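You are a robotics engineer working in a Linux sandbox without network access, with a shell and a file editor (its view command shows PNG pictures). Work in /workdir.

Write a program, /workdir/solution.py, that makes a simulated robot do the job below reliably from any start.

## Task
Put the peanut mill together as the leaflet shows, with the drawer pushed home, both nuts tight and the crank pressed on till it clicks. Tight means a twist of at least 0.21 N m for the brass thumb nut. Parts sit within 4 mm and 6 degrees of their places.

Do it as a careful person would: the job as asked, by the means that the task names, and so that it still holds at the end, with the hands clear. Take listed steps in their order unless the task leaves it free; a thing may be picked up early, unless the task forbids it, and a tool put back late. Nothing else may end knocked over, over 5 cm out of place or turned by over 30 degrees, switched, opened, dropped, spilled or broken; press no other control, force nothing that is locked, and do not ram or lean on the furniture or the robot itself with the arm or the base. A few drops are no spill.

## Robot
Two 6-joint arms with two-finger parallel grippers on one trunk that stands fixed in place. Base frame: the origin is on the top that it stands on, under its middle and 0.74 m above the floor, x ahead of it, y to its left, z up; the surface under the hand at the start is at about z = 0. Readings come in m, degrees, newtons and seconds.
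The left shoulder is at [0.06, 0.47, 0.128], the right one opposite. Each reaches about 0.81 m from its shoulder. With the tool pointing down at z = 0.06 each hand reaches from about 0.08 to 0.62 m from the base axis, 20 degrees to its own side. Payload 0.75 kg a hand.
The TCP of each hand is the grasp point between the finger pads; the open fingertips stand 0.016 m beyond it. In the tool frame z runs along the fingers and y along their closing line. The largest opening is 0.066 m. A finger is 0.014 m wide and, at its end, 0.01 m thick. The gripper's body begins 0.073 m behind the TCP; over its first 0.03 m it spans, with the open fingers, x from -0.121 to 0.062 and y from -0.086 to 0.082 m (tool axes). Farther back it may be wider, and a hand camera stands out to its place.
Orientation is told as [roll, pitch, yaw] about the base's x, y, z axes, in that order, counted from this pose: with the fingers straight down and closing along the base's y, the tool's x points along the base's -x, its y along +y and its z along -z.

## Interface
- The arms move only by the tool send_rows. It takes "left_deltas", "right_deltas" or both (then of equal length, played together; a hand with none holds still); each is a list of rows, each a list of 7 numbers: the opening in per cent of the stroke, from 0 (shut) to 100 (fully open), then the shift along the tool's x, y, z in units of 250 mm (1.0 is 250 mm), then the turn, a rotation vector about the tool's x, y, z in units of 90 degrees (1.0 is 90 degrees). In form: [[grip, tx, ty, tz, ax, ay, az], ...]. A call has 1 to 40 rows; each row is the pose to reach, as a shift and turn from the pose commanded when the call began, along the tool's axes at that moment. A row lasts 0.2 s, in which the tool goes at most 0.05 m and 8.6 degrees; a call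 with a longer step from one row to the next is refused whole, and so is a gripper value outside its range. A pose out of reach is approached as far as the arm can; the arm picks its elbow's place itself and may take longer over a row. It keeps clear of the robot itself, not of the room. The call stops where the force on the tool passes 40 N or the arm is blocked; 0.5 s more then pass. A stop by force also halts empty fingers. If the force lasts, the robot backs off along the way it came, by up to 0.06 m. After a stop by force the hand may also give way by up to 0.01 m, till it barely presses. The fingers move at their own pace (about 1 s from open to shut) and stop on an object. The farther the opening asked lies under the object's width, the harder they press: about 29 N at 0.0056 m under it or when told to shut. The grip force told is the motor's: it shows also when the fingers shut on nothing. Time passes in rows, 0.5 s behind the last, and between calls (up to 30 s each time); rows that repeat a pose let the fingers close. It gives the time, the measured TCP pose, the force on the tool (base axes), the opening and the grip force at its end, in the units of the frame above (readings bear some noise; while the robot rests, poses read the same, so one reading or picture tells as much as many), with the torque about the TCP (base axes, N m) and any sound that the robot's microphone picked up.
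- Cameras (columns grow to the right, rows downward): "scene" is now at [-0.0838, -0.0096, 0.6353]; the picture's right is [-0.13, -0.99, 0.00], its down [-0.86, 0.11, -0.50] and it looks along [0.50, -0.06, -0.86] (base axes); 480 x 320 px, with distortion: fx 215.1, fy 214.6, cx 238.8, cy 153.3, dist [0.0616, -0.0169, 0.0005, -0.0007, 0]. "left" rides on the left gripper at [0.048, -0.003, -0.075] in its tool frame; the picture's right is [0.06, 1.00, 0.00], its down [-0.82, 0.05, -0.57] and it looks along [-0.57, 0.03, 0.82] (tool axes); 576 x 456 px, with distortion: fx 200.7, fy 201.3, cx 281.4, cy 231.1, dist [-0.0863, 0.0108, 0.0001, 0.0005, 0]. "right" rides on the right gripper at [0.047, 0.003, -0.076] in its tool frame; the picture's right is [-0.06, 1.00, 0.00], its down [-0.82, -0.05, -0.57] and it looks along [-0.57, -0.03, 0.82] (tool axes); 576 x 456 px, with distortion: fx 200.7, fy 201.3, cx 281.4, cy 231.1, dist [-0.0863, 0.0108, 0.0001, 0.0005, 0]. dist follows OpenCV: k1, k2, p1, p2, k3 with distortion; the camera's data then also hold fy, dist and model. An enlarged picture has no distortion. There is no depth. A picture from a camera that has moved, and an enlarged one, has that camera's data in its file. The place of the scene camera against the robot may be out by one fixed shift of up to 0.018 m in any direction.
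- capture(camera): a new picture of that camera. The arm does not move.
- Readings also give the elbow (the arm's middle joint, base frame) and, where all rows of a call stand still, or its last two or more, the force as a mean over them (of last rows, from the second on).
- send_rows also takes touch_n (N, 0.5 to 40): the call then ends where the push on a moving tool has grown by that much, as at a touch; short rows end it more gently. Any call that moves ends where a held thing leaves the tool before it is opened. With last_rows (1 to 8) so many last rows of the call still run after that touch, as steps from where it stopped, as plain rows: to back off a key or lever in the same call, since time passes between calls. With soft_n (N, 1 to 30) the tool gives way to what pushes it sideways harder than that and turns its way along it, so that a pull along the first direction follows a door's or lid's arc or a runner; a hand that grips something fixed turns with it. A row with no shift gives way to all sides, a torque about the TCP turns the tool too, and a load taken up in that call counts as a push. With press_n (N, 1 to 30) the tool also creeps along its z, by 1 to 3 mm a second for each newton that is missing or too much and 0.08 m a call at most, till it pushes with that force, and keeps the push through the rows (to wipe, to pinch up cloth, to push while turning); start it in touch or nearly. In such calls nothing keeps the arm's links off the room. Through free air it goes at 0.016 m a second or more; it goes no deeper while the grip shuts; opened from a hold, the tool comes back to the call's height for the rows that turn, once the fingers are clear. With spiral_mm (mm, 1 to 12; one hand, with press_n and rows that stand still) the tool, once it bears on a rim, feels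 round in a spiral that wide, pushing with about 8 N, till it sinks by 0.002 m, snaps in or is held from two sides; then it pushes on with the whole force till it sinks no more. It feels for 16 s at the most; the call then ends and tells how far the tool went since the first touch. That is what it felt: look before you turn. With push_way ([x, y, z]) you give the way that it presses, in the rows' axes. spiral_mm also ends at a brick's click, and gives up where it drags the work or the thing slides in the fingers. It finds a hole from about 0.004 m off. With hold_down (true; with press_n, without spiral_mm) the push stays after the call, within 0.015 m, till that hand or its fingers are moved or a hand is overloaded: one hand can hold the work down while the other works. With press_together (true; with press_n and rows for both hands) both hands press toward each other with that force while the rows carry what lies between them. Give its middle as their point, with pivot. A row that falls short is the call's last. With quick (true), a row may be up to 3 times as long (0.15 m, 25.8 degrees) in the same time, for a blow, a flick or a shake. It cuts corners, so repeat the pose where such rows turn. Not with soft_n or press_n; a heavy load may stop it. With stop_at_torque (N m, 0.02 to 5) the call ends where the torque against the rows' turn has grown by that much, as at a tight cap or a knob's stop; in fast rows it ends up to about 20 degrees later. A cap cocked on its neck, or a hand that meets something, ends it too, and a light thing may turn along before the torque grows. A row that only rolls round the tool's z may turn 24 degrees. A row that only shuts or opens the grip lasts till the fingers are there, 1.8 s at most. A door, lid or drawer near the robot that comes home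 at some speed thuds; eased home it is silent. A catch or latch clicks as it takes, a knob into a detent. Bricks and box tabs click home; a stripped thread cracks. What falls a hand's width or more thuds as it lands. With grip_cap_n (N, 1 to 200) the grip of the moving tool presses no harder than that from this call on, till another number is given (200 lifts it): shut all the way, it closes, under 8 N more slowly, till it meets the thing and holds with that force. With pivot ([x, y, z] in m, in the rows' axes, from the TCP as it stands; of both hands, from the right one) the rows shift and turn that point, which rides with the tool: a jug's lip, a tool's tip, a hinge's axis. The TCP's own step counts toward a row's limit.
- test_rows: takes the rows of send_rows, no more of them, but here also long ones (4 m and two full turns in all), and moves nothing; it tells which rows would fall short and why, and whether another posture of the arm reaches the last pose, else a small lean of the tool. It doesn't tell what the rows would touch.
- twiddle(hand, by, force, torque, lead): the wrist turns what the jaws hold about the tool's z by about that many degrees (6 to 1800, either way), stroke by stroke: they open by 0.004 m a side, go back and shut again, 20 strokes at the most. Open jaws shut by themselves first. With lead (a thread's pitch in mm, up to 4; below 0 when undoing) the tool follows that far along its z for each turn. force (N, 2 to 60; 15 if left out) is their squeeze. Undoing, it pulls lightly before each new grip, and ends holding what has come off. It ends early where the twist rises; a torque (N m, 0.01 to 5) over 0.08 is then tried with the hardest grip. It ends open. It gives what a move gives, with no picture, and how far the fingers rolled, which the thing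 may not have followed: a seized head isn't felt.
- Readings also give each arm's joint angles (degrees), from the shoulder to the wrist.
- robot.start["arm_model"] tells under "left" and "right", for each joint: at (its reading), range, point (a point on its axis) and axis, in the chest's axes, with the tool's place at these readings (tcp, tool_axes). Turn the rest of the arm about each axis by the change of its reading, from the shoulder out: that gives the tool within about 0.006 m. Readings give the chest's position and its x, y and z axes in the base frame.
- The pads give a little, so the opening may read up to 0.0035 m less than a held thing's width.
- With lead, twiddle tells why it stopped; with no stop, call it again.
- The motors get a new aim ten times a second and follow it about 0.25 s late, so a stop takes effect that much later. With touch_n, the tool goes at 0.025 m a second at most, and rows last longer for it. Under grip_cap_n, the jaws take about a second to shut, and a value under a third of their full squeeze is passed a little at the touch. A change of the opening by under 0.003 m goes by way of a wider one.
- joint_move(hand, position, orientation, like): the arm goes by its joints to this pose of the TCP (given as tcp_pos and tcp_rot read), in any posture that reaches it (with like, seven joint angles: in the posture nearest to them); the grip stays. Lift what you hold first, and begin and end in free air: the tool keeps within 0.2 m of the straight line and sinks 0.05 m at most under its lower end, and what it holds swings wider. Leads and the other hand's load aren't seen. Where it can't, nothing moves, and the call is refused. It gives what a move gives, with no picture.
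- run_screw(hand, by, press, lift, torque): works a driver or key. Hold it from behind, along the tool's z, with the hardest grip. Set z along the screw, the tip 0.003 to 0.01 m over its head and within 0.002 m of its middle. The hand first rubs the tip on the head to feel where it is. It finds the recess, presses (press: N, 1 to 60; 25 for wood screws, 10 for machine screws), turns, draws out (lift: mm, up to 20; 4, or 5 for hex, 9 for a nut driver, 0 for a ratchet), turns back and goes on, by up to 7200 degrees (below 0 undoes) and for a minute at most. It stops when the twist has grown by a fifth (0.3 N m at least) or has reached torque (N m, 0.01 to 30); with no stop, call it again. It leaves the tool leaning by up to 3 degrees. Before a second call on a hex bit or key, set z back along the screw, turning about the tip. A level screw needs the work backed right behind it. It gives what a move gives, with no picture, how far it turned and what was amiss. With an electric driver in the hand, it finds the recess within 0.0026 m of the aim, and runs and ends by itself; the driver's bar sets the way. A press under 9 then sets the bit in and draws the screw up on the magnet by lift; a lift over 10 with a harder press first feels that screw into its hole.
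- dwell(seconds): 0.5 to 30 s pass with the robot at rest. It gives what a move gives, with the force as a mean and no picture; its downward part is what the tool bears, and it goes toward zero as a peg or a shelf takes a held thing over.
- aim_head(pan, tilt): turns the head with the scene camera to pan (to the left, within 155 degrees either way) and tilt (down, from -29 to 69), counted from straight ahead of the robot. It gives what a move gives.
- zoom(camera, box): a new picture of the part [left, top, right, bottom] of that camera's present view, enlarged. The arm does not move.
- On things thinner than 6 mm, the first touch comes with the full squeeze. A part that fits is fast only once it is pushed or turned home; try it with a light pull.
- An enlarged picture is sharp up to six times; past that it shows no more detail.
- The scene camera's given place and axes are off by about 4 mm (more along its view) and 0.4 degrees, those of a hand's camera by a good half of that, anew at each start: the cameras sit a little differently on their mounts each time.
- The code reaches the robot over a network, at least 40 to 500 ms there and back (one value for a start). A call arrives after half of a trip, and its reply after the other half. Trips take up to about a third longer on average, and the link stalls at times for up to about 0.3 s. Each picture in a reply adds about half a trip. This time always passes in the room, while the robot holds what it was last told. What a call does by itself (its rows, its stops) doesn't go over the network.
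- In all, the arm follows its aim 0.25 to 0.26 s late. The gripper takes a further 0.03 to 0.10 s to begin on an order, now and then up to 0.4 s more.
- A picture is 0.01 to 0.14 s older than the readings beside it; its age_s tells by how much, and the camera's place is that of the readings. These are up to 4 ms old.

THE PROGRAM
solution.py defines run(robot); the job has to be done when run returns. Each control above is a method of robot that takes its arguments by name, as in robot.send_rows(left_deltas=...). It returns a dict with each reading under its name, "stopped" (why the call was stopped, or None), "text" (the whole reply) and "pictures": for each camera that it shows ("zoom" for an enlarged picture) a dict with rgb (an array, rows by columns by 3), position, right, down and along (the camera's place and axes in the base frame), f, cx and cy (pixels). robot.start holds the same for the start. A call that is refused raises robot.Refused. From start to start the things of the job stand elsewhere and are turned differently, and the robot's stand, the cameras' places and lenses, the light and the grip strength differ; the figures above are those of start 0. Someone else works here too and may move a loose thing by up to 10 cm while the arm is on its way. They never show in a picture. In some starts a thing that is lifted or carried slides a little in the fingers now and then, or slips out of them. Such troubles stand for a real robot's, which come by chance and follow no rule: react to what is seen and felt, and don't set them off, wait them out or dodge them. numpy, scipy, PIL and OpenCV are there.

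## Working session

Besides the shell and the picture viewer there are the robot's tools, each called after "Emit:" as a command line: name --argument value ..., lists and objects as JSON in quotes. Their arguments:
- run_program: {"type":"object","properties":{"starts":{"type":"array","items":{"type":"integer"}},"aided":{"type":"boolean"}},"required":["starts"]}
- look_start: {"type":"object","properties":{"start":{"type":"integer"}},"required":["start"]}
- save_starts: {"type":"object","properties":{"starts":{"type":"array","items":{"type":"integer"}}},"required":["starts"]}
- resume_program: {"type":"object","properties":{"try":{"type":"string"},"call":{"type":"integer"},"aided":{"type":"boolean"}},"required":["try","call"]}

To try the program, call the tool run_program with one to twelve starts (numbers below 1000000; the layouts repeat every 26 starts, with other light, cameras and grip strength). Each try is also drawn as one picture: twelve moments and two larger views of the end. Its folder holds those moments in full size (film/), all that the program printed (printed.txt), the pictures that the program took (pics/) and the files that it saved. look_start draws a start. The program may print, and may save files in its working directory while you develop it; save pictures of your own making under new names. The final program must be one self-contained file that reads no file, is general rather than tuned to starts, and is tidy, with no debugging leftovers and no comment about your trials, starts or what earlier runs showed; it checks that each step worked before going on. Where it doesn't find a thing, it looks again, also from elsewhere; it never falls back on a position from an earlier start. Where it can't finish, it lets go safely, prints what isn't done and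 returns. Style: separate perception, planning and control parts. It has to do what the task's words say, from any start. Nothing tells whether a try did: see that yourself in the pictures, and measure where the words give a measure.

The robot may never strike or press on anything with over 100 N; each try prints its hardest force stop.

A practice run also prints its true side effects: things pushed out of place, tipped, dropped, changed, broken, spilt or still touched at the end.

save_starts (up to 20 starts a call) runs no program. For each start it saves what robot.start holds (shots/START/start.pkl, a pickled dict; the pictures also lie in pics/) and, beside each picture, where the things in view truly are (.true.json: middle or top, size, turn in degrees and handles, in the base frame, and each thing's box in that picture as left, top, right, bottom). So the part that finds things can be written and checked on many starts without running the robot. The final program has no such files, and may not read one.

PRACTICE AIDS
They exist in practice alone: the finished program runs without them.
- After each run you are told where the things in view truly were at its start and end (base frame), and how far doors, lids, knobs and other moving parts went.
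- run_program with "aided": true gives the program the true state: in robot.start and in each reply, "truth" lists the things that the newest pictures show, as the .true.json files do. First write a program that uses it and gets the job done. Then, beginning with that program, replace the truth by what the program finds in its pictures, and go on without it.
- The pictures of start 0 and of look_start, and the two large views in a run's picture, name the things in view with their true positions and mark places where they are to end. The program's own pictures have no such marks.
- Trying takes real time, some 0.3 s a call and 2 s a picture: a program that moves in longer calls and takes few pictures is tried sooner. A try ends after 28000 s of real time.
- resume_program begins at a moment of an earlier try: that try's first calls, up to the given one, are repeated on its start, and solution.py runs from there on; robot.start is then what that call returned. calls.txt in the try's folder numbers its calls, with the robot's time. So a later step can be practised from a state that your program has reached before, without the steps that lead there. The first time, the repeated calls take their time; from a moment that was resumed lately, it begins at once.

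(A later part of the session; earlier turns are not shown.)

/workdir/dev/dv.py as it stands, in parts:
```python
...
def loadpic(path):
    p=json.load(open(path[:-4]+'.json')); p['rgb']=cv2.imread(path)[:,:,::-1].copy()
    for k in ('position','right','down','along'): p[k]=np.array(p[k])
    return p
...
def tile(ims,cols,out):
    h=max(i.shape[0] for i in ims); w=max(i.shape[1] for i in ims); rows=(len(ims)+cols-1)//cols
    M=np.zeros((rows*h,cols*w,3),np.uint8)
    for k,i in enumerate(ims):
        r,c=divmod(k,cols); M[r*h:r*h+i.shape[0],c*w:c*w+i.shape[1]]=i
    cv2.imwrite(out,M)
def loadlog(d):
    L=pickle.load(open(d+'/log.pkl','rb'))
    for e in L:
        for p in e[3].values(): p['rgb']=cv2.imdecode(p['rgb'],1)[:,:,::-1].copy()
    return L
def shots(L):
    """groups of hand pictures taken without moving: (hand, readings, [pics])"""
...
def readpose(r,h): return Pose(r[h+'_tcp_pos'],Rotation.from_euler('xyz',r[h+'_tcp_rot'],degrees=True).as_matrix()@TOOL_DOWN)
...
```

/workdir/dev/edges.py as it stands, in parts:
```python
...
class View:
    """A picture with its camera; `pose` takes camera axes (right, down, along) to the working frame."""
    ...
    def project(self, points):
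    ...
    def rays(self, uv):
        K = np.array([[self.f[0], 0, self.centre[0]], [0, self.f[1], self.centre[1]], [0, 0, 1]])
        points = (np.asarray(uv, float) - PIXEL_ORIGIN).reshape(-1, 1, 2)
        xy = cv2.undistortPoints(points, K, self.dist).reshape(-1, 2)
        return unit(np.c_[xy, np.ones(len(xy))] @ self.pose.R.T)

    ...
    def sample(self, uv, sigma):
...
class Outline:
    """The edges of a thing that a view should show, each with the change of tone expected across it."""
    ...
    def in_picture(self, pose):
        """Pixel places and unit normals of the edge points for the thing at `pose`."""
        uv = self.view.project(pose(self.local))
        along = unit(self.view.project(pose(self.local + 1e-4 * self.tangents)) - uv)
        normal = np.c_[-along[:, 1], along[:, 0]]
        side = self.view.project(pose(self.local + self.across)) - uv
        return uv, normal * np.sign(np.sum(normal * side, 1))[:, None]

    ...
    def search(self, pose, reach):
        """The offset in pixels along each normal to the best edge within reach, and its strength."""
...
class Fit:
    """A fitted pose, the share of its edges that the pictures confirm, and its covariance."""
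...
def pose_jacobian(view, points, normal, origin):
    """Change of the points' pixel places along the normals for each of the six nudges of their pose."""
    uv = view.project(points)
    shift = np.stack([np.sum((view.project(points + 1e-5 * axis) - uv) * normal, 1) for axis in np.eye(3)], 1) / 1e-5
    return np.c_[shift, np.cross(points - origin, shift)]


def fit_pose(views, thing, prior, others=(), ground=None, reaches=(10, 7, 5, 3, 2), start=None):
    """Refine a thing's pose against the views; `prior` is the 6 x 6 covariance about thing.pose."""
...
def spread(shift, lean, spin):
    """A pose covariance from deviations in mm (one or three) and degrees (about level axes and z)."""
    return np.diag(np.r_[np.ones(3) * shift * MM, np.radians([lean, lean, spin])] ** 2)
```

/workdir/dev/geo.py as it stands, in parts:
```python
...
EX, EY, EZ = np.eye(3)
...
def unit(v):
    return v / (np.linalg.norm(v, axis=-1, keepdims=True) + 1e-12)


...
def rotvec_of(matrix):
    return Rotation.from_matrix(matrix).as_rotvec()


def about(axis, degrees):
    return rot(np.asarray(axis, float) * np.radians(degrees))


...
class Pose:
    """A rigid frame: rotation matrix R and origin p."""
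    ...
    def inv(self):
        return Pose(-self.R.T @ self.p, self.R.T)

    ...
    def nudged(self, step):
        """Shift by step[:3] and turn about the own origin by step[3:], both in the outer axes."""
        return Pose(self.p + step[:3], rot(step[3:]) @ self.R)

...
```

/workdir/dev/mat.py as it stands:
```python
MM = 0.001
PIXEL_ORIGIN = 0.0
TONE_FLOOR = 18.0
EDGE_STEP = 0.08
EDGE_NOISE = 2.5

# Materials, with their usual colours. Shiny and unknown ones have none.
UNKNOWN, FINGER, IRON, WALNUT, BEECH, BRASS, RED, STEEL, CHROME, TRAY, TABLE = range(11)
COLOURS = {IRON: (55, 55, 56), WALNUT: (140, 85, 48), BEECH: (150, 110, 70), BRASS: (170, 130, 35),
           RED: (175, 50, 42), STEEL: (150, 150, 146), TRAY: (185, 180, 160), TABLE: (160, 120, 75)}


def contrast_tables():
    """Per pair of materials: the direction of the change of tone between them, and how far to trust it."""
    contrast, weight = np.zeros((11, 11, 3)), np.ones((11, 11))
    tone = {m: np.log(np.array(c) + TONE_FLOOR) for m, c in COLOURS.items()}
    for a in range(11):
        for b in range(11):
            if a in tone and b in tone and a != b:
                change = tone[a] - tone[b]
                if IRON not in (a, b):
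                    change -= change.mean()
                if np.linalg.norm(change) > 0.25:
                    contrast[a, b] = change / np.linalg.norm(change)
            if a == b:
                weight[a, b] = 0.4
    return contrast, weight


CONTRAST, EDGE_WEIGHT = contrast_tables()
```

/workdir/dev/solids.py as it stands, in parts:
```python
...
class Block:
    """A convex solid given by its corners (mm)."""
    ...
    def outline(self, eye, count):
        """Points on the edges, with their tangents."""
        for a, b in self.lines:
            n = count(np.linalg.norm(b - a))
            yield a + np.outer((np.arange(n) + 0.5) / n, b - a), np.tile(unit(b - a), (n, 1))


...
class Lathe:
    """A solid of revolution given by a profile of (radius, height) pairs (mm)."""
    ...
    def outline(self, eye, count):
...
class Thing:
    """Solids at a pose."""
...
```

View /tmp/a.png

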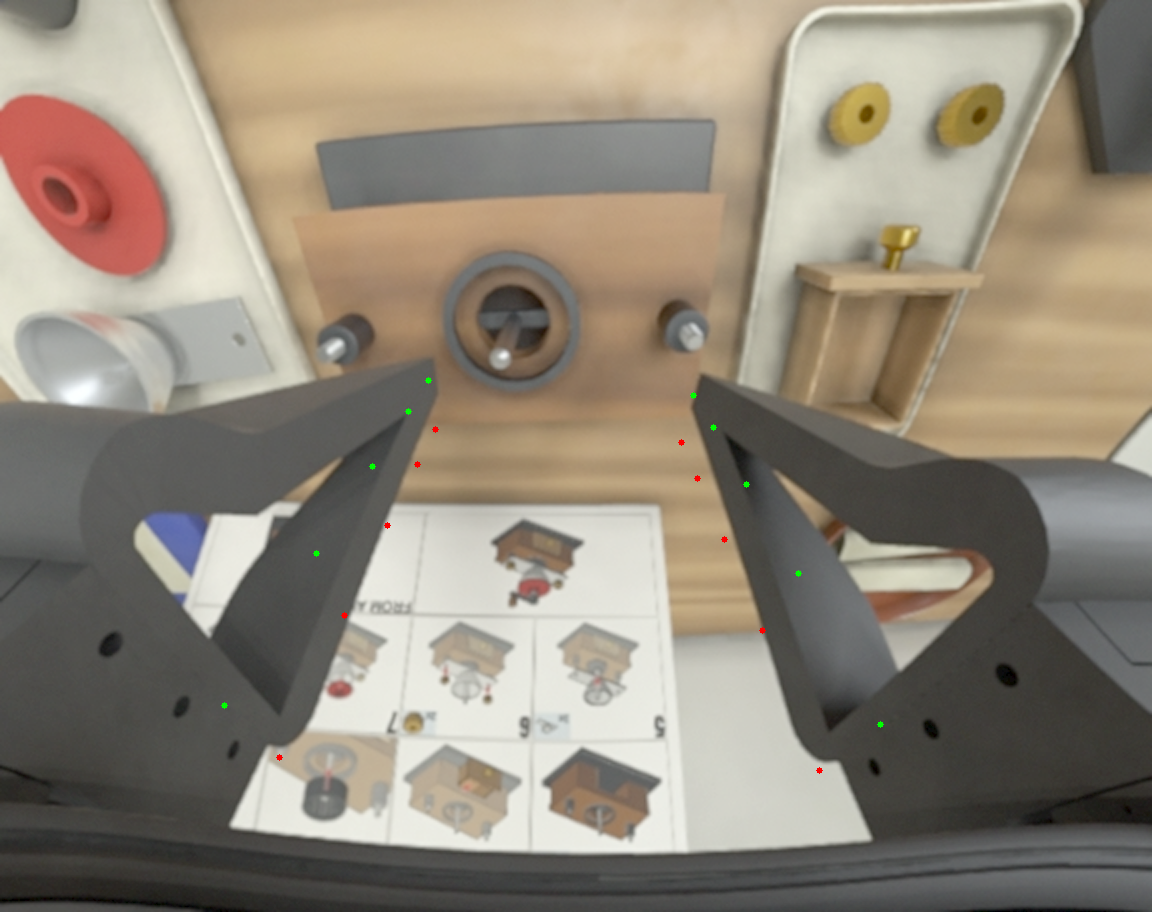

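```bash
cd /workdir; cat >> dev/edges.py <<'EOF'


def edge_scores(outline, pose, steps, blur, limit=160):
    """How well the picture shows the outline for each of the nudges `steps` of `pose`."""
    view = outline.view
    some = np.unique(np.linspace(0, len(outline) - 1, limit).astype(int))
    turns = Rotation.from_rotvec(steps[:, 3:]).as_matrix()
    origins = pose.p + steps[:, :3]
    arms, across = outline.local[some] @ pose.R.T, outline.across[some] @ pose.R.T
    points = np.einsum("kij,nj->nki", turns, arms) + origins
    uv = view.project(points)
    normal = unit(view.project(points + np.einsum("kij,nj->nki", turns, across)) - uv) * blur * 1.3
    step = view.sample(uv + normal, blur) - view.sample(uv - normal, blur)
    size = np.where(outline.signed[some, None], np.maximum(np.einsum("nkc,nc->nk", step, outline.change[some]), 0),
                    0.7 * np.linalg.norm(step, axis=2))
    return outline.weight[some] @ (size / (size + 2 * EDGE_STEP)) / outline.weight[some].sum()


def hunt_pose(views, thing, prior, others=(), ground=None, tries=3):
    """Like fit_pose, for a pose that may be far out: it first samples the whole prior."""
    outlines = [o for o in (Outline(view, thing, others, ground) for view in views) if len(o) >= 8]
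    if not outlines:
        return Fit(thing.pose, 0.0, 0, prior)
    root = np.linalg.cholesky(prior)
    random = np.random.default_rng(0)
    widest = max(np.sqrt(np.mean((pose_jacobian(
        o.view, thing.pose(o.local), o.in_picture(thing.pose)[1], thing.pose.p) @ root) ** 2) * 6) for o in outlines)
    draws, scatter = 1.3 * random.standard_normal((1500, 6)), 1.0
    for level in range(4):
        blur = float(np.clip(widest * scatter / 4, 1.5, 9))
        scores = sum(len(o) * edge_scores(o, thing.pose, draws @ root.T, blur) for o in outlines)
        scores = scores / sum(map(len, outlines)) - 0.002 * np.sum(draws ** 2, 1)
        best = draws[np.argsort(-scores)[:25]]
        scatter *= 0.5
        draws = np.r_[best, np.repeat(best, 24, 0) + scatter * 0.8 * random.standard_normal((600, 6))]
    fits = [fit_pose(views, thing, prior, others, ground, reaches=(8, 5, 3), start=thing.pose.nudged(root @ draw))
            for draw in best[::8][:tries]]
    winner = max(fits, key=lambda fit: fit.support)
    return fit_pose(views, thing, prior, others, ground, reaches=(3, 2, 2), start=winner.pose)
EOF
cat > dev/calib.py <<'EOF'
exec(open('/workdir/dev/dv.py').read())
def gen(solids, eye_local, counts):
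    it=iter(counts); pcs=[p for s in solids for p in s.outline(eye_local, lambda l: next(it))]
    return np.concatenate([p for p,_ in pcs])
def calibrate(make, dims, free, groups, reaches=(5,4,3,3,2,2), ground=None, sig=3.0):
    """groups: list of dict(views, pose, others, prior)"""
    dims=dict(dims); nf=len(free); d0=np.array([dims[k] for k in free],float)
    for reach in reaches:
        rows=[];offs=[];ws=[]; solids=make(dims); pert=[make({**dims,k:dims[k]+0.02}) for k in free]
        for gi,g in enumerate(groups):
            pose=g['pose']
            for v in g['views']:
                t=Thing(solids,pose); o=Outline(v,t,g.get('others',()),ground)
                if len(o)<3: continue
                uv,n,found,val=o.search(pose,reach)
                eye=pose.inv()(v.pose.p); pixel=max(np.linalg.norm(pose.p-v.pose.p),0.06)/v.f[0]; counts=[]
                def cnt(l): counts.append(int(np.clip(l/(pixel*6.0),3,90))); return counts[-1]
                [p for s in solids for p in s.outline(eye,cnt)]
                J=np.zeros((len(o),nf+6*len(groups)))
                for j,ps in enumerate(pert):
                    try: J[:,j]=np.sum((v.project(pose(gen(ps,eye,counts)[o.index]))-uv)*n,1)/0.02
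                    except Exception: pass
                J[:,:nf][np.abs(J[:,:nf])>50]=0
                J[:,nf+6*gi:nf+6*gi+6]=pose_jacobian(v,pose(o.local),n,pose.p)
                rows.append(J);offs.append(found);ws.append(o.weight*val**2/(val**2+EDGE_STEP**2))
        J,offs,ws=map(np.concatenate,(rows,offs,ws)); step=np.zeros(J.shape[1])
        K=np.diag(np.r_[np.ones(nf)/sig**2,np.tile([1/.02**2]*3+[1/.1**2]*3,len(groups))])
        drift=np.r_[np.array([dims[k] for k in free])-d0,np.zeros(6*len(groups))]
        for sc in (1,.6,.4,.3,.3,.3,.3):
            w=ws/(1+((offs-J@step)/max(reach*sc,.7))**2)**2/2.0**2
            H=(J.T*w)@J+K; step=np.linalg.solve(H,J.T@(w*offs)-K@drift)
        for j,k in enumerate(free): dims[k]+=step[j]
        for gi,g in enumerate(groups): g['pose']=g['pose'].nudged(step[nf+6*gi:nf+6*gi+6])
        sup=np.sum(ws*(np.abs(offs-J@step)<1.3))/len(ws)
    sd=np.sqrt(np.diag(np.linalg.inv(H)))
    print('support %.2f'%sup, ', '.join('%s=%.2f(%.2f)'%(k,dims[k],sd[j]) for j,k in enumerate(free)))
    return dims
def fingers(T,gap):
    out=[]
    g=gap*500
    for s in(-1,1):
        out.append(Block([(x,s*(g+y),z) for x,y,z in [(-8,-1,20),(12,-1,20),(-8,4,20),(12,4,20),(-18,-1,-70),(20,-1,-70),(-18,30,-30),(20,30,-30),(-18,40,-70),(20,40,-70)]],FINGER))
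    return Thing(out,T)
EOF
cat > dev/cal_body.py <<'EOF'
exec(open('/workdir/dev/calib.py').read())
def make(d):
    S=[box((d['cx']-80,d['cx']+80),(-110,110),(0,d['hb']),IRON),
       box((d['tx0'],d['tx1']),(-d['ty'],d['ty']),(d['tz0'],d['tz']),WALNUT)]
    for s in(-1,1):
        S.append(box((d['lx0'],d['lx1']),(s*d['ly0'],s*d['ly1']),(d['hb'],d['tz0']),WALNUT))
        S.append(Lathe([(d['pr'],d['tz']),(d['pr'],d['pz']),(0,d['pz'])],IRON,(0,s*d['sy'],0)))
        S.append(Lathe([(d['sr'],d['pz']),(d['sr'],d['sz']-1.5),(d['sr']-1.5,d['sz']),(0,d['sz'])],CHROME,(0,s*d['sy'],0)))
    S.append(Lathe([(d['ro'],d['tz']),(d['ro'],d['rz']),(d['ri'],d['rz']),(d['ri'],d['tz'])],IRON))
    S.append(Lathe([(d['pin'],d['tz']),(d['pin'],d['top']-2),(d['pin']-2,d['top']),(0,d['top'])],CHROME,rims=(1,2)))
    return S
dims=dict(cx=-17,hb=10,tx0=-54,tx1=54,ty=98,tz=70,tz0=58,lx0=-50,lx1=50,ly0=42,ly1=95,pr=10,pz=92,sy=80,sr=4,sz=110,ro=35,ri=29,rz=77,pin=4,top=125)
if __name__=='__main__':
    L=loadlog('runs/004_start0'); S=shots(L)[:7]
    G=[];ims=[]
    for h,r,pics in S:
        T=readpose(r,h); vs=[View(p) for p in pics]
        c=Pose(T.p)*Pose((0,0,0),T.R@about(EZ,-4.7)@T.R.T)*Pose(-T.p)
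        P0=c*Pose((0.235,0.069,0))
        F=fingers(T,0.066)
        f=hunt_pose(vs[:1],Thing(make(dims),P0),spread(8,2,2),[F])
        f=fit_pose(vs[:2],Thing(make(dims),f.pose),spread(8,2,2),[F]); print(f.support,f.count,f.pose.p*1000,np.degrees(rotvec_of(f.pose.R)))
        G.append(dict(views=vs[:2],pose=f.pose,others=[F]))
    free=[k for k in dims]
    dims=calibrate(make,dims,free,G,reaches=(12,10,8,6,5,4,3,3))
    pickle.dump((dims,[g['pose'] for g in G]),open('/tmp/body.pkl','wb'))
    tile([draw(g['views'][1],[Thing(make(dims),g['pose'])],g['others']) for g in G[:7] if g is not G[3]],3,'/tmp/a.png')
EOF
time python3 dev/cal_body.py
```

```text
0.5730627662996497 557 [254.28  72.47  -2.98] [ 0.1  -2.49  5.04]
0.5098204298538903 745 [243.04  77.91  -0.18] [0.21 1.96 4.71]
0.4774438120614096 537 [230.49  71.75  -0.14] [-0.18 -0.27  4.95]
0.5603012762771112 560 [241.3   73.95   2.1 ] [ 0.43 -4.21  5.01]
0.44525300487910546 422 [230.26  66.69   4.02] [-1.98  0.04  4.26]
0.5541062356546549 704 [237.1   82.13  -0.67] [-0.49 -2.88  4.87]
0.5279153229658862 680 [240.16  79.51  -2.22] [-1.26 -0.37  3.63]
support 0.69 cx=-10.24(0.23), hb=12.57(0.57), tx0=-55.75(0.13), tx1=57.08(0.19), ty=98.91(0.19), tz=72.49(0.55), tz0=58.57(0.55), lx0=-55.40(0.22), lx1=54.66(0.62), ly0=42.71(0.27), ly1=96.31(0.32), pr=9.85(0.10), pz=94.61(0.61), sy=83.09(0.21), sr=3.91(0.12), sz=108.99(0.63), ro=34.32(0.10), ri=29.07(0.13), rz=79.44(0.57), pin=3.99(0.11), top=124.01(0.64)
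real	0m34.382s
user	0m34.829s
sys	0m0.602s
```

View /tmp/a.png

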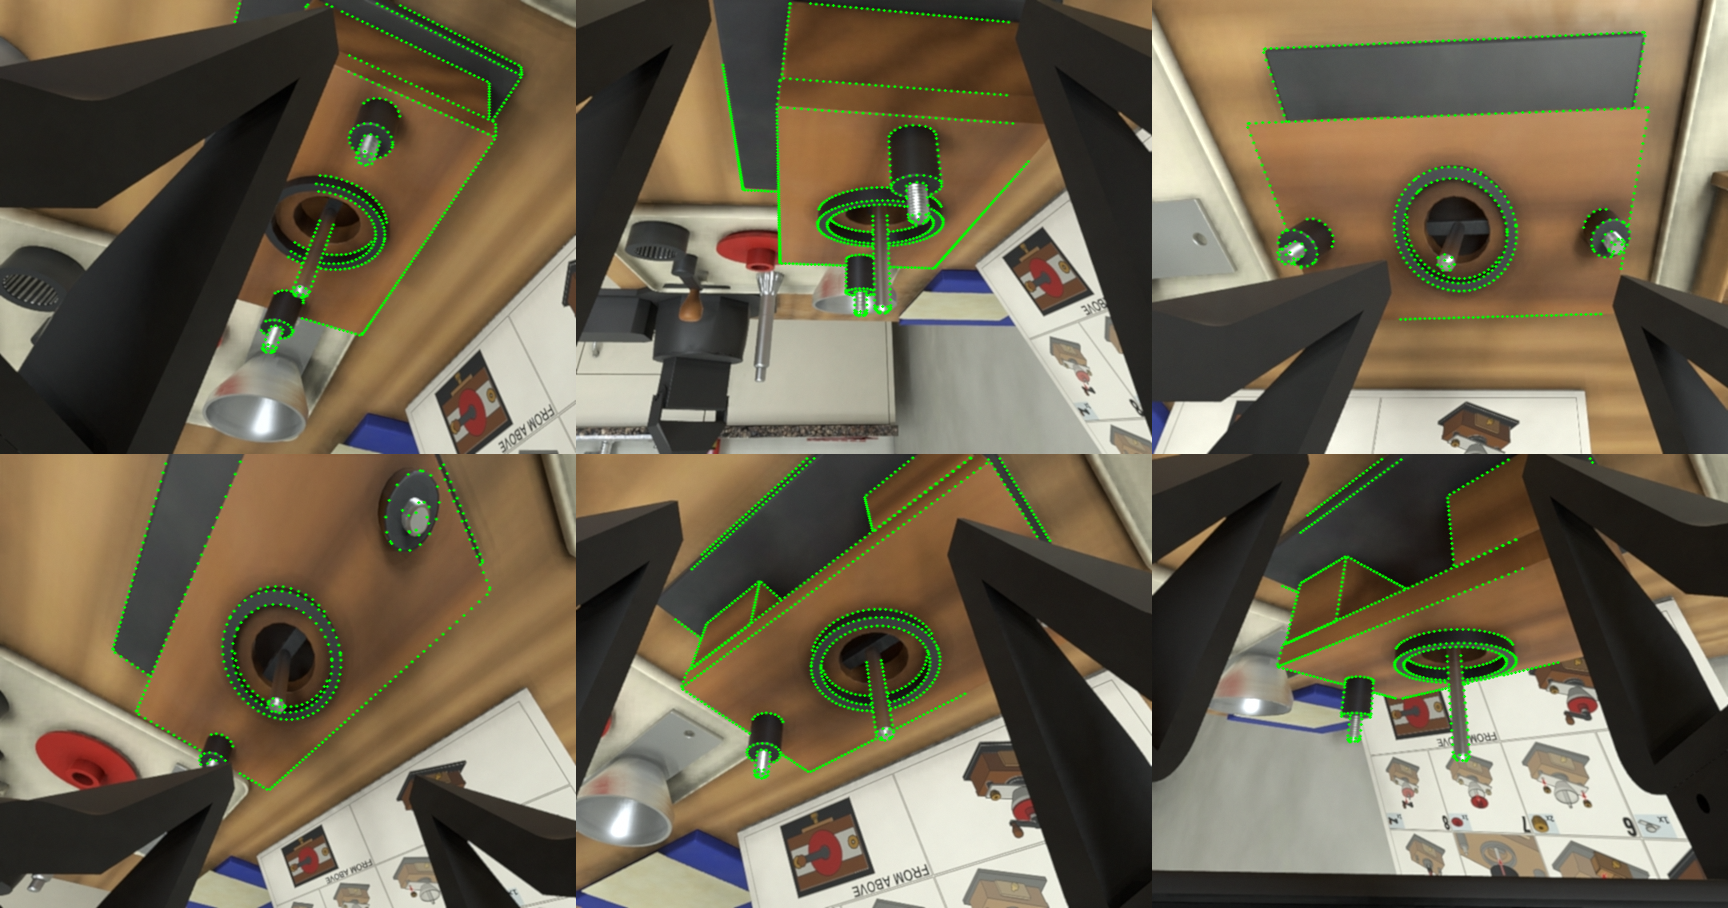

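```bash
cd /workdir; cat > /tmp/t.py <<'EOF'
exec(open('/workdir/dev/dv.py').read())
L=loadlog('runs/004_start0'); S=shots(L)
import itertools
# register zoom against full picture for pixel origin
for h,r,pics in S[2:5]+S[12:14]:
    a=View(pics[0]); b=View(pics[1])
    res=[]
    H,W=b.rgb.shape[:2]
    uv=np.stack(np.meshgrid(np.arange(20,W-20,3),np.arange(20,H-20,3)),-1).reshape(-1,2).astype(float)
    m=a.project(a.pose.p+b.rays(uv)); k=b.f[0]/a.f[0]
    tb=b.sample(uv,0.8*k).mean(1)
    from scipy.optimize import least_squares
    def f(x):
        ta=a.sample(m+x[:2],0.5).mean(1); return ta*x[2]+x[3]-tb
    best=min(((np.sum(np.abs(np.polyval(np.polyfit(t,tb,1),t)-tb)),dx,dy) for dx in np.arange(-1,1.01,.125) for dy in np.arange(-1,1.01,.125) for t in [a.sample(m+[dx,dy],0.5).mean(1)]))
    print(h,k,best, b.centre)
EOF
python3 /tmp/t.py; cat > /tmp/t2.py <<'EOF'
__name__='x'
exec(open('/workdir/dev/cal_body.py').read())
dims,poses=pickle.load(open('/tmp/body.pkl','rb'))
def rbox(x,y,z,c,mat):
    # box with chamfered top edges
    cs=[(a,b,z[0]) for a in x for b in y]+[(a,b,z[1]-c) for a in x for b in y]+[(a,b,z[1]) for a in (x[0]+c,x[1]-c) for b in (y[0]+c,y[1]-c)]
    ls=[(i+k,j+k) for k in (0,4,8) for i,j in((0,1),(0,2),(1,3),(2,3))]+[(i,i+4) for i in range(4)]
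    return Block(cs,mat,ls)
m0=make
def make(d):
    S=m0(d); S[0]=box((d['cx']-d['bx'],d['cx']+d['bx']),(-d['by'],d['by']),(0,d['hb']),IRON)
    S.append(Lathe([(d['hole'],d['tz']),(d['hole'],d['tz']+0.1),(0,d['tz']+0.1)],WALNUT,rims=(1,),sides=()))
    return S
for k in dims: dims[k]*=1.011
dims.update(ty=100,bx=80,by=110,hole=19,hb=12)
L=loadlog('runs/004_start0'); S=shots(L)[:7]
G=[dict(views=[View(p) for p in pics[1:]],pose=P,others=[fingers(readpose(r,h),0.066)]) for (h,r,pics),P in zip(S,poses)]
dims=calibrate(make,dims,[k for k in dims if k not in('ty','hb')],G,reaches=(8,6,5,4,4,3,3))
pickle.dump((dims,[g['pose'] for g in G]),open('/tmp/body2.pkl','wb'))
tile([draw(g['views'][1],[Thing(make(dims),g['pose'])],g['others'],spacing=7) for g in G[:7] if g is not G[3]],3,'/tmp/a.png')
EOF
time python3 /tmp/t2.py
```

```text
left 1.7324364723467862 (np.float64(668.6345568390559), np.float64(-0.125), np.float64(-0.125)) [348.5 353. ]
left 1.7618335824613853 (np.float64(642.2136465692572), np.float64(-0.125), np.float64(-0.125)) [280.8 354.5]
left 1.3632286995515697 (np.float64(694.4283725592949), np.float64(-0.125), np.float64(0.0)) [320.7 382.1]
right 5.881913303437967 (np.float64(892.8393637671401), np.float64(-0.375), np.float64(-0.25)) [115.4 398.7]
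right 5.9242650722471355 (np.float64(1113.0319478840943), np.float64(-0.5), np.float64(-0.25)) [193.7 294.1]
support 0.66 cx=-10.69(0.27), tx0=-56.33(0.08), tx1=57.91(0.09), tz=73.46(0.24), tz0=59.39(0.26), lx0=-56.35(0.18), lx1=55.88(0.52), ly0=43.56(0.21), ly1=96.91(0.27), pr=10.02(0.04), pz=95.97(0.26), sy=83.98(0.11), sr=4.00(0.05), sz=109.75(0.29), ro=34.71(0.04), ri=29.47(0.04), rz=80.60(0.24), pin=4.09(0.02), top=125.43(0.29), bx=80.65(0.28), by=111.35(0.21), hole=19.32(0.06)Traceback (most recent call last):
  File "/tmp/t2.py", line 19, in <module>
    pickle.dump((dims,[g['pose'] for g in G]),open('/tmp/body2.pkl','wb'))
    ~~~~~~~~~~~^^^^^^^^^^^^^^^^^^^^^^^^^^^^^^^^^^^^^^^^^^^^^^^^^^^^^^^^^^^
_pickle.PicklingError: Can't pickle <class 'x.Pose'>: import of module 'x' failed

real	0m18.372s
user	0m19.295s
sys	0m0.232s
```

View /tmp/a.png

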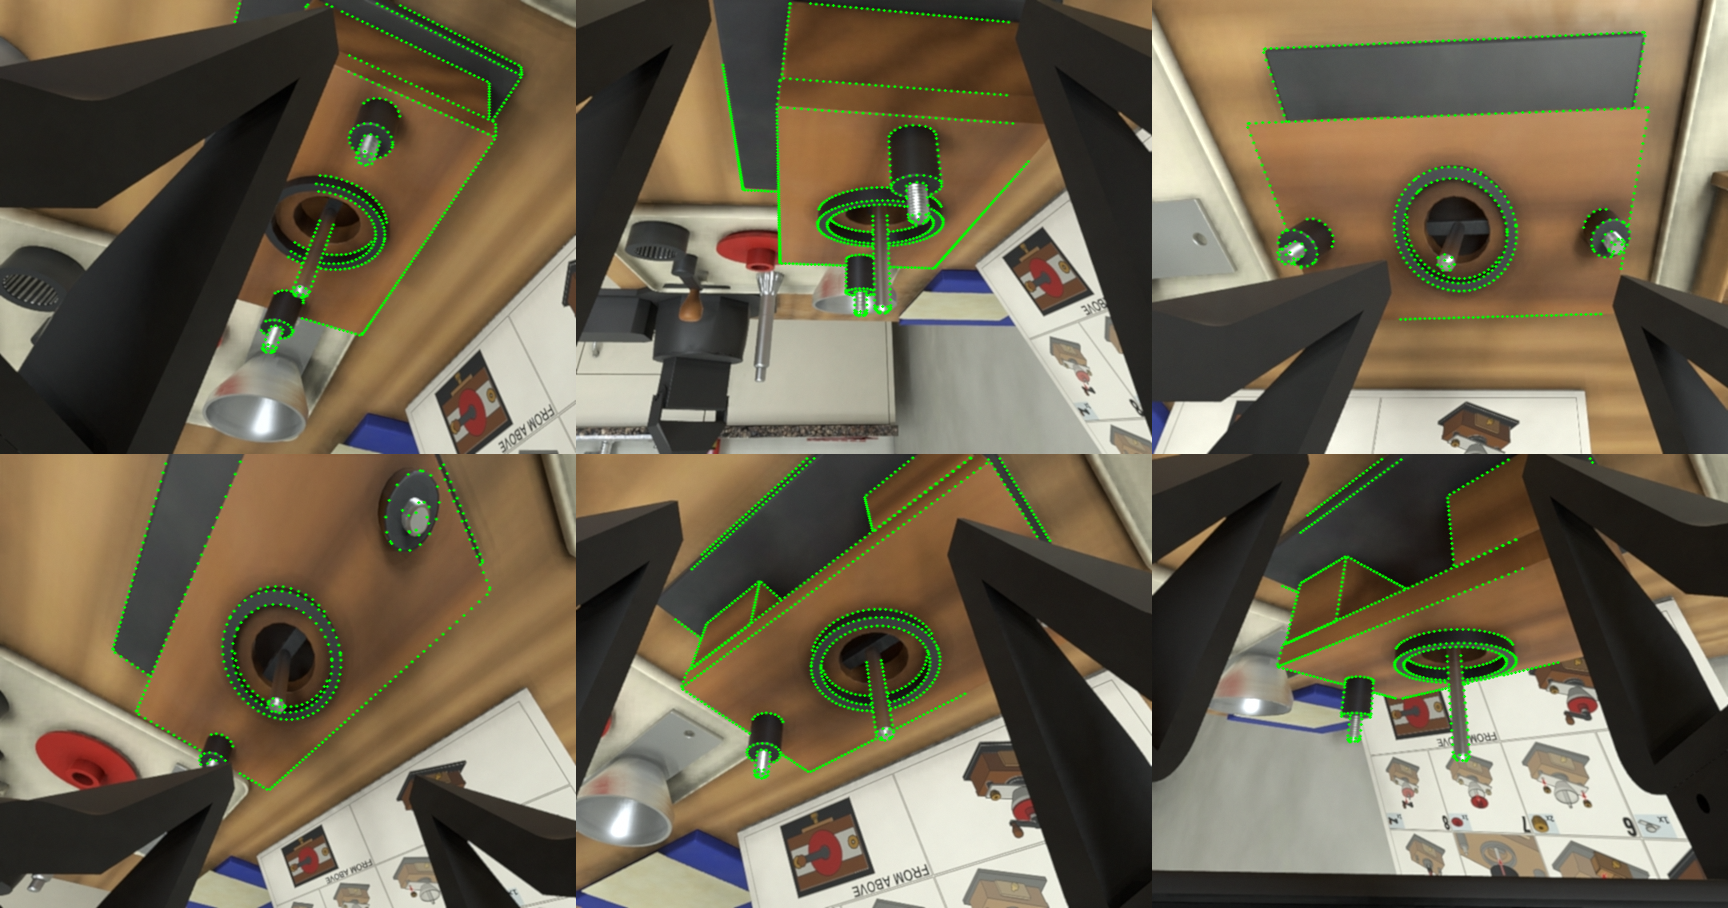

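```bash
cd /workdir; sed -i 's/PIXEL_ORIGIN = 0.0/PIXEL_ORIGIN = -0.5/' dev/mat.py; cat > dev/cal_parts.py <<'EOF'
exec(open('/workdir/dev/calib.py').read())
# tray frame: base axes turned by +2 deg; positions in mm (base)
A=about(EZ,2.0)
def at(d,n,x,y): 
    q=A.T@vec(x+d[n+'x'],y+d[n+'y'],4); return q
def tbox(o,x,y,z,m): return box(np.array(x)+o[0],np.array(y)+o[1],np.array(z)+o[2],m)
def make(d):
    S=[]
    o=at(d,'r',53,-169); S.append(Lathe([(d['rro'],0),(d['rro'],d['rh']),(d['rri'],d['rh']),(d['rri'],0)],IRON,o,rims=(0,1,2),sides=(0,)))
    o=at(d,'c',152,-195); S.append(Lathe([(0,d['cz0']),(d['cr'],d['cz0']),(d['cr'],d['cz1']),(d['cb'],d['cz1']),(d['cb'],d['ch']),(d['ci'],d['ch']),(d['ci'],0)],RED,o,rims=(1,2,3,4,5),sides=(1,3)))
    o=at(d,'s',157,-315); S.append(Lathe([(d['sr0'],0),(d['sr0'],d['sz0']),(d['sr1'],d['sz1']),(d['sr2'],d['sz1']),(d['sr2'],d['sz2']),(d['sr3'],d['sz2']),(d['sr3'],d['sh']-1.5),(d['sr3']-1.5,d['sh']),(0,d['sh'])],CHROME,o,rims=(0,2,4,6),sides=(1,3,5)))
    o=at(d,'h',253,-221); S.append(tbox(o,(-d['hw'],d['hw']),(-d['hl'],d['hl']),(0,d['ht']),STEEL))
    S.append(Lathe([(d['hr0'],d['ht']),(d['hr1'],d['hz1']),(d['hr1'],d['hh']),(d['hri'],d['hh']),(d['hri'],d['hz1']),(d['hhole'],d['ht']+.2),(0,d['ht']+.2)],STEEL,o,rims=(0,2,3,5),sides=(0,1)))
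    for s in(-1,1): S.append(Lathe([(d['hs'],d['ht']),(d['hs'],d['ht']+.1),(0,d['ht']+.1)],UNKNOWN,o+[0,s*d['hy'],0],rims=(1,),sides=()))
    o=at(d,'k',65-1.2,-286+35)
    S.append(Lathe([(d['kr'],0),(d['kr'],d['kh']-1),(d['kr']-1,d['kh']),(0,d['kh'])],IRON,o,rims=(0,1),sides=(0,)))
    S.append(tbox(o,(-d['kw'],d['kw']),(-d['kl'],0),(d['kz0'],d['kz1']),IRON))
    S.append(Lathe([(d['n0'],d['kz1']),(d['n1'],d['nz1']),(d['n2'],d['nz2']),(d['n3'],d['nz3']),(d['n4'],d['nh']),(0,d['nh'])],WALNUT,o+[0,-d['ky_'],0],rims=(0,2,3,4)))
    return S
dims=dict(rro=28,rh=22,rri=19,cz0=4,cr=47,cz1=8,cb=14,ch=26,ci=8.5,sr0=17,sz0=4,sr1=8.5,sz1=24,sr2=7.5,sz2=104,sr3=5,sh=118,hw=28,hl=95,ht=4,hr0=24,hr1=45.5,hz1=48,hh=55,hri=42,hhole=20,hs=5,hy=84,kr=13,kh=22,kw=8,kl=80,kz0=14,kz1=20,n0=6,n1=7,nz1=30,n2=12,nz2=44,n3=11,nz3=50,n4=6,nh=54,ky_=71)
for n in 'rcshk': dims[n+'x']=dims[n+'y']=0.
if __name__=='__main__':
    L=loadlog('runs/004_start0'); S=shots(L)[11:17]
    G=[]
    for h,r,pics in S:
        T=readpose(r,h); vs=[View(p) for p in pics]; F=fingers(T,0.066)
        sol=make(dims)
        # pivot at the tool
        P0=Pose((0,0,0),A); piv=P0.inv()(T.p)
        for s in sol:
            if isinstance(s,Lathe): s.frame.p-=piv
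        sol=[s if isinstance(s,Lathe) else Block((s.corners-piv)*1000,s.material,[(i,i|b) for i in range(8) for b in(1,2,4) if not i&b]) for s in sol]
        f=hunt_pose(vs[:1],Thing(sol,P0*Pose(piv)),spread(6,3,3),[F],TRAY)
        P=f.pose*Pose(-piv); print(f.support,f.count,(f.pose.p-T.p)*1000,np.degrees(rotvec_of(f.pose.R@A.T)))
        G.append(dict(views=vs,pose=P,others=[F]))
    vs=[View(loadpic(f'runs/002_start0/pics/{n}_zoom.png')) for n in('008','009','010','012')]
    f=hunt_pose(vs[:1],Thing(make(dims),Pose((0,0,0),A)),spread(10,.5,.5),[],TRAY); print(f.support,f.pose.p*1000,np.degrees(rotvec_of(f.pose.R@A.T)))
    G.append(dict(views=vs,pose=f.pose,others=[]))
    free=[k for k in dims if k not in('hl','cx','cy','sh','hh')]
    dims=calibrate(make,dims,free,G,reaches=(14,10,8,6,5,4,3),ground=TRAY,sig=2)
    pickle.dump((dims,[(g['pose'].p,g['pose'].R) for g in G]),open('/tmp/parts.pkl','wb'))
    tile([draw(G[a]['views'][b],[Thing(make(dims),G[a]['pose'])],G[a]['others'],spacing=7) for a,b in[(2,1),(2,3),(3,1),(5,1),(5,2),(5,3)]],3,'/tmp/a.png')
EOF
time python3 dev/cal_parts.py
```

```text
0.8736397423418706 688 [-0.7  -1.14 -2.76] [0.1  1.5  0.54]
0.8587218728942428 769 [-0.5  -2.03 -2.58] [0.22 1.87 0.58]
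0.8657717711773281 640 [-0.44 -1.59 -1.71] [-0.57  1.59  0.35]
0.720021750670862 596 [-1.04  0.48 -2.99] [0.82 1.37 0.51]
0.8692384473453024 785 [-2.93 -2.68 -2.34] [0.37 1.51 0.29]
0.8257622827602439 643 [-2.98 -3.25 -1.84] [0.84 1.76 0.45]
0.8820764589250638 [ 1.45 -4.23  2.87] [-0.05  0.    0.12]
support 0.68 rro=28.00(0.06), rh=22.04(0.13), rri=19.44(0.06), cz0=9.93(0.12), cr=47.02(0.07), cz1=9.94(0.12), cb=14.96(0.06), ch=25.95(0.20), ci=9.88(0.09), sr0=17.37(0.18), sz0=4.53(1.42), sr1=8.92(0.26), sz1=26.24(0.57), sr2=8.96(0.08), sz2=102.13(0.39), sr3=5.98(0.15), hw=27.91(0.09), ht=4.50(0.21), hr0=24.01(0.67), hr1=45.05(0.09), hz1=47.94(1.98), hri=41.98(0.09), hhole=20.24(0.17), hs=5.00(2.00), hy=-0.54(0.12), kr=12.84(0.09), kh=20.28(0.25), kw=7.37(0.09), kl=77.43(0.24), kz0=13.80(0.21), kz1=19.42(0.20), n0=5.71(0.18), n1=7.31(0.50), nz1=28.76(1.13), n2=13.03(0.18), nz2=40.17(0.48), n3=12.69(0.09), nz3=50.67(0.30), n4=10.31(0.20), nh=53.38(0.28), ky_=70.24(0.16), rx=-0.12(0.15), ry=0.57(0.12), sx=-0.82(0.18), sy=-0.12(0.24), hx=0.12(0.16), kx=-0.06(0.16), ky=0.82(0.16)
real	1m4.899s
user	1m5.553s
sys	0m0.668s
```

View /tmp/a.png

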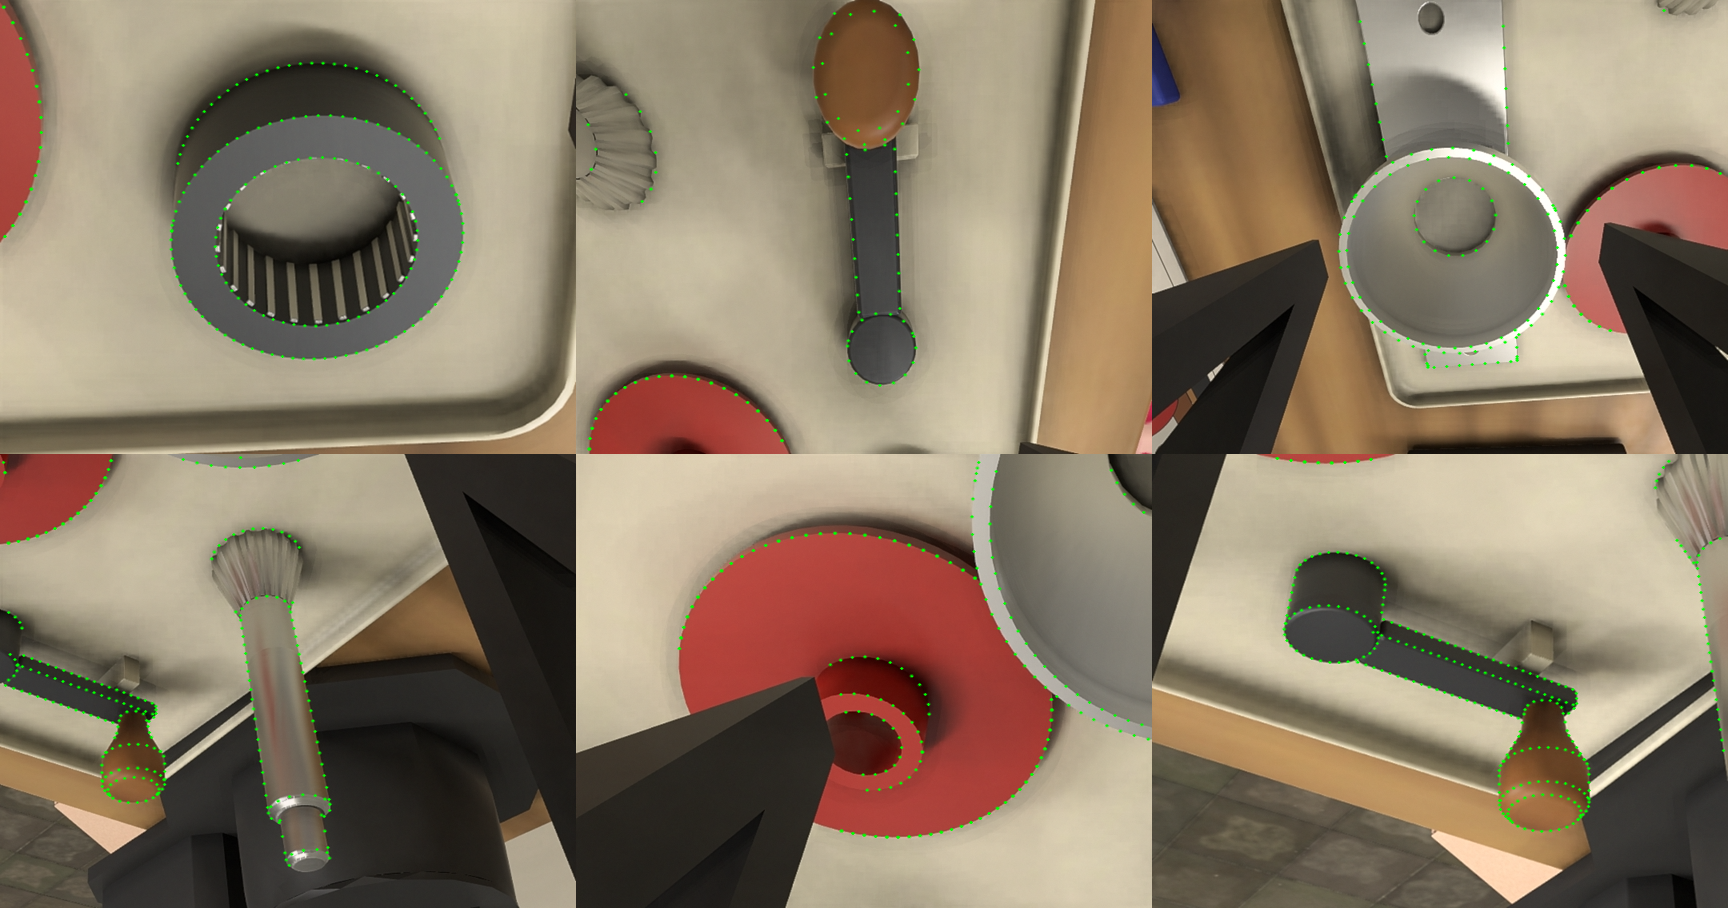

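```bash
cd /workdir; cat > dev/cal_dr.py <<'EOF'
exec(open('/workdir/dev/calib.py').read())
A=about(EZ,2.0)
XAX=np.array([[0,0,-1],[0,1,0],[1,0,0.]])
def at(d,n,x,y): return A.T@vec(x+d[n+'_x']-220,y+d[n+'_y']-290,4)
def tbox(o,x,y,z,m): return box(np.array(x)+o[0],np.array(y)+o[1],np.array(z)+o[2],m)
def make(d):
    S=[]
    o=at(d,'d',256,291)   # bbox centre; back at +64.5
    f1=d['f1']; f0=d['f0']; w=d['w']; t=d['t']; h=d['h']; b=d['b']
    S.append(tbox(o,(f0,f1),(-d['fw'],d['fw']),(0,d['fh']),BEECH))
    cs=lambda x,y,z:[(a+o[0],b_+o[1],c+o[2]) for a in x for b_ in y for c in z]
    S.append(tbox(o,(f1,b),(w-t,w),(0,h),BEECH)); S.append(tbox(o,(f1,b),(-w,-w+t),(0,h),BEECH)); S.append(tbox(o,(b-t,b),(-w,w),(0,h),BEECH))
    S.append(box((o[0]+f1,o[0]+b),(o[1]-w,o[1]+w),(4,7),BEECH,False))
    S.append(Lathe([(d['k0'],0),(d['k0'],d['l0']),(d['k1'],d['l1']),(d['k1'],d['l2']-1.5),(d['k1']-1.5,d['l2']),(0,d['l2'])],BRASS,o+[f0,0,d['kz']],XAX,rims=(2,3,4)))
    for n,x,y in(('a',138,319),('b',140,255)):
        S.append(Lathe([(d['nr0'],0),(d['nr0'],d['nz']),(d['nr'],d['nz']),(d['nr'],d['nh']),(d['ni'],d['nh']),(d['ni'],0)],BRASS,at(d,n,x,y),rims=(2,3,4),sides=(2,)))
    return S
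dims=dict(f0=-38,f1=-30,w=40,t=4,h=38,b=64.5,fw=47,fh=45,k0=4.5,l0=12,k1=10,l1=16,l2=26,kz=22,nr0=9,nz=6,nr=13.7,nh=18,ni=4)
for n in 'dab': dims[n+'_x']=dims[n+'_y']=0.
if __name__=='__main__':
    L=loadlog('runs/004_start0'); S=shots(L)[7:11]
    G=[]
    for h,r,pics in S:
        T=readpose(r,h); vs=[View(p) for p in pics]; F=fingers(T,0.066)
        c=Pose(T.p)*Pose((0,0,0),T.R@about(EZ,-4.7)@T.R.T)*Pose(-T.p)
        f=hunt_pose(vs[:1],Thing(make(dims),c*Pose((.22,.29,0),A)),spread(7,2,2),[F],TRAY)
        print(f.support,f.count,(f.pose.p)*1000,np.degrees(rotvec_of(f.pose.R@A.T)))
        G.append(dict(views=vs,pose=f.pose,others=[F]))
    vs=[View(loadpic(f'runs/002_start0/pics/{n}_zoom.png')) for n in('007',)]
    f=hunt_pose(vs[:1],Thing(make(dims),Pose((.22,.29,0),A)),spread(10,.5,.5),[],TRAY); print(f.support,f.pose.p*1000,np.degrees(rotvec_of(f.pose.R@A.T)))
    G.append(dict(views=vs,pose=f.pose,others=[]))
    free=[k for k in dims if k not in('fw','d_x','d_y','b','nr0','fh')]
    dims=calibrate(make,dims,free,G,reaches=(16,12,10,8,6,5,4,3),ground=TRAY,sig=3)
    tile([draw(G[a]['views'][b],[Thing(make(dims),G[a]['pose'])],G[a]['others'],spacing=7) for a,b in[(0,1),(1,1),(2,1),(3,1),(3,2),(4,0)]],3,'/tmp/a.png')
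EOF
time python3 dev/cal_dr.py
```

```text
0.6838813072317529 169 [216.07 289.61  -1.86] [-0.28  0.43  5.  ]
0.5543833793319219 223 [215.97 297.    -5.68] [-0.13 -0.64  4.76]
0.5697172431508368 181 [220.49 296.1   -1.92] [-0.22  0.06  5.08]
0.571126765692877 200 [222.67 294.45  -3.57] [ 0.01 -0.69  5.35]
0.5909584750442071 [222.38 288.81   1.8 ] [-0.02 -0.1   0.21]
support 0.48 f0=-39.86(0.52), f1=-32.46(0.50), w=40.03(0.14), t=3.40(0.11), h=39.71(0.41), k0=4.67(0.14), l0=10.68(0.39), k1=9.63(0.09), l1=14.49(0.18), l2=24.46(0.12), kz=26.41(0.31), nz=7.11(0.58), nr=13.78(0.06), nh=17.71(0.51), ni=4.36(0.10), a_x=-1.09(0.58), a_y=0.59(0.15), b_x=-0.45(0.55), b_y=-0.51(0.19)
real	0m14.375s
user	0m14.898s
sys	0m0.564s
```

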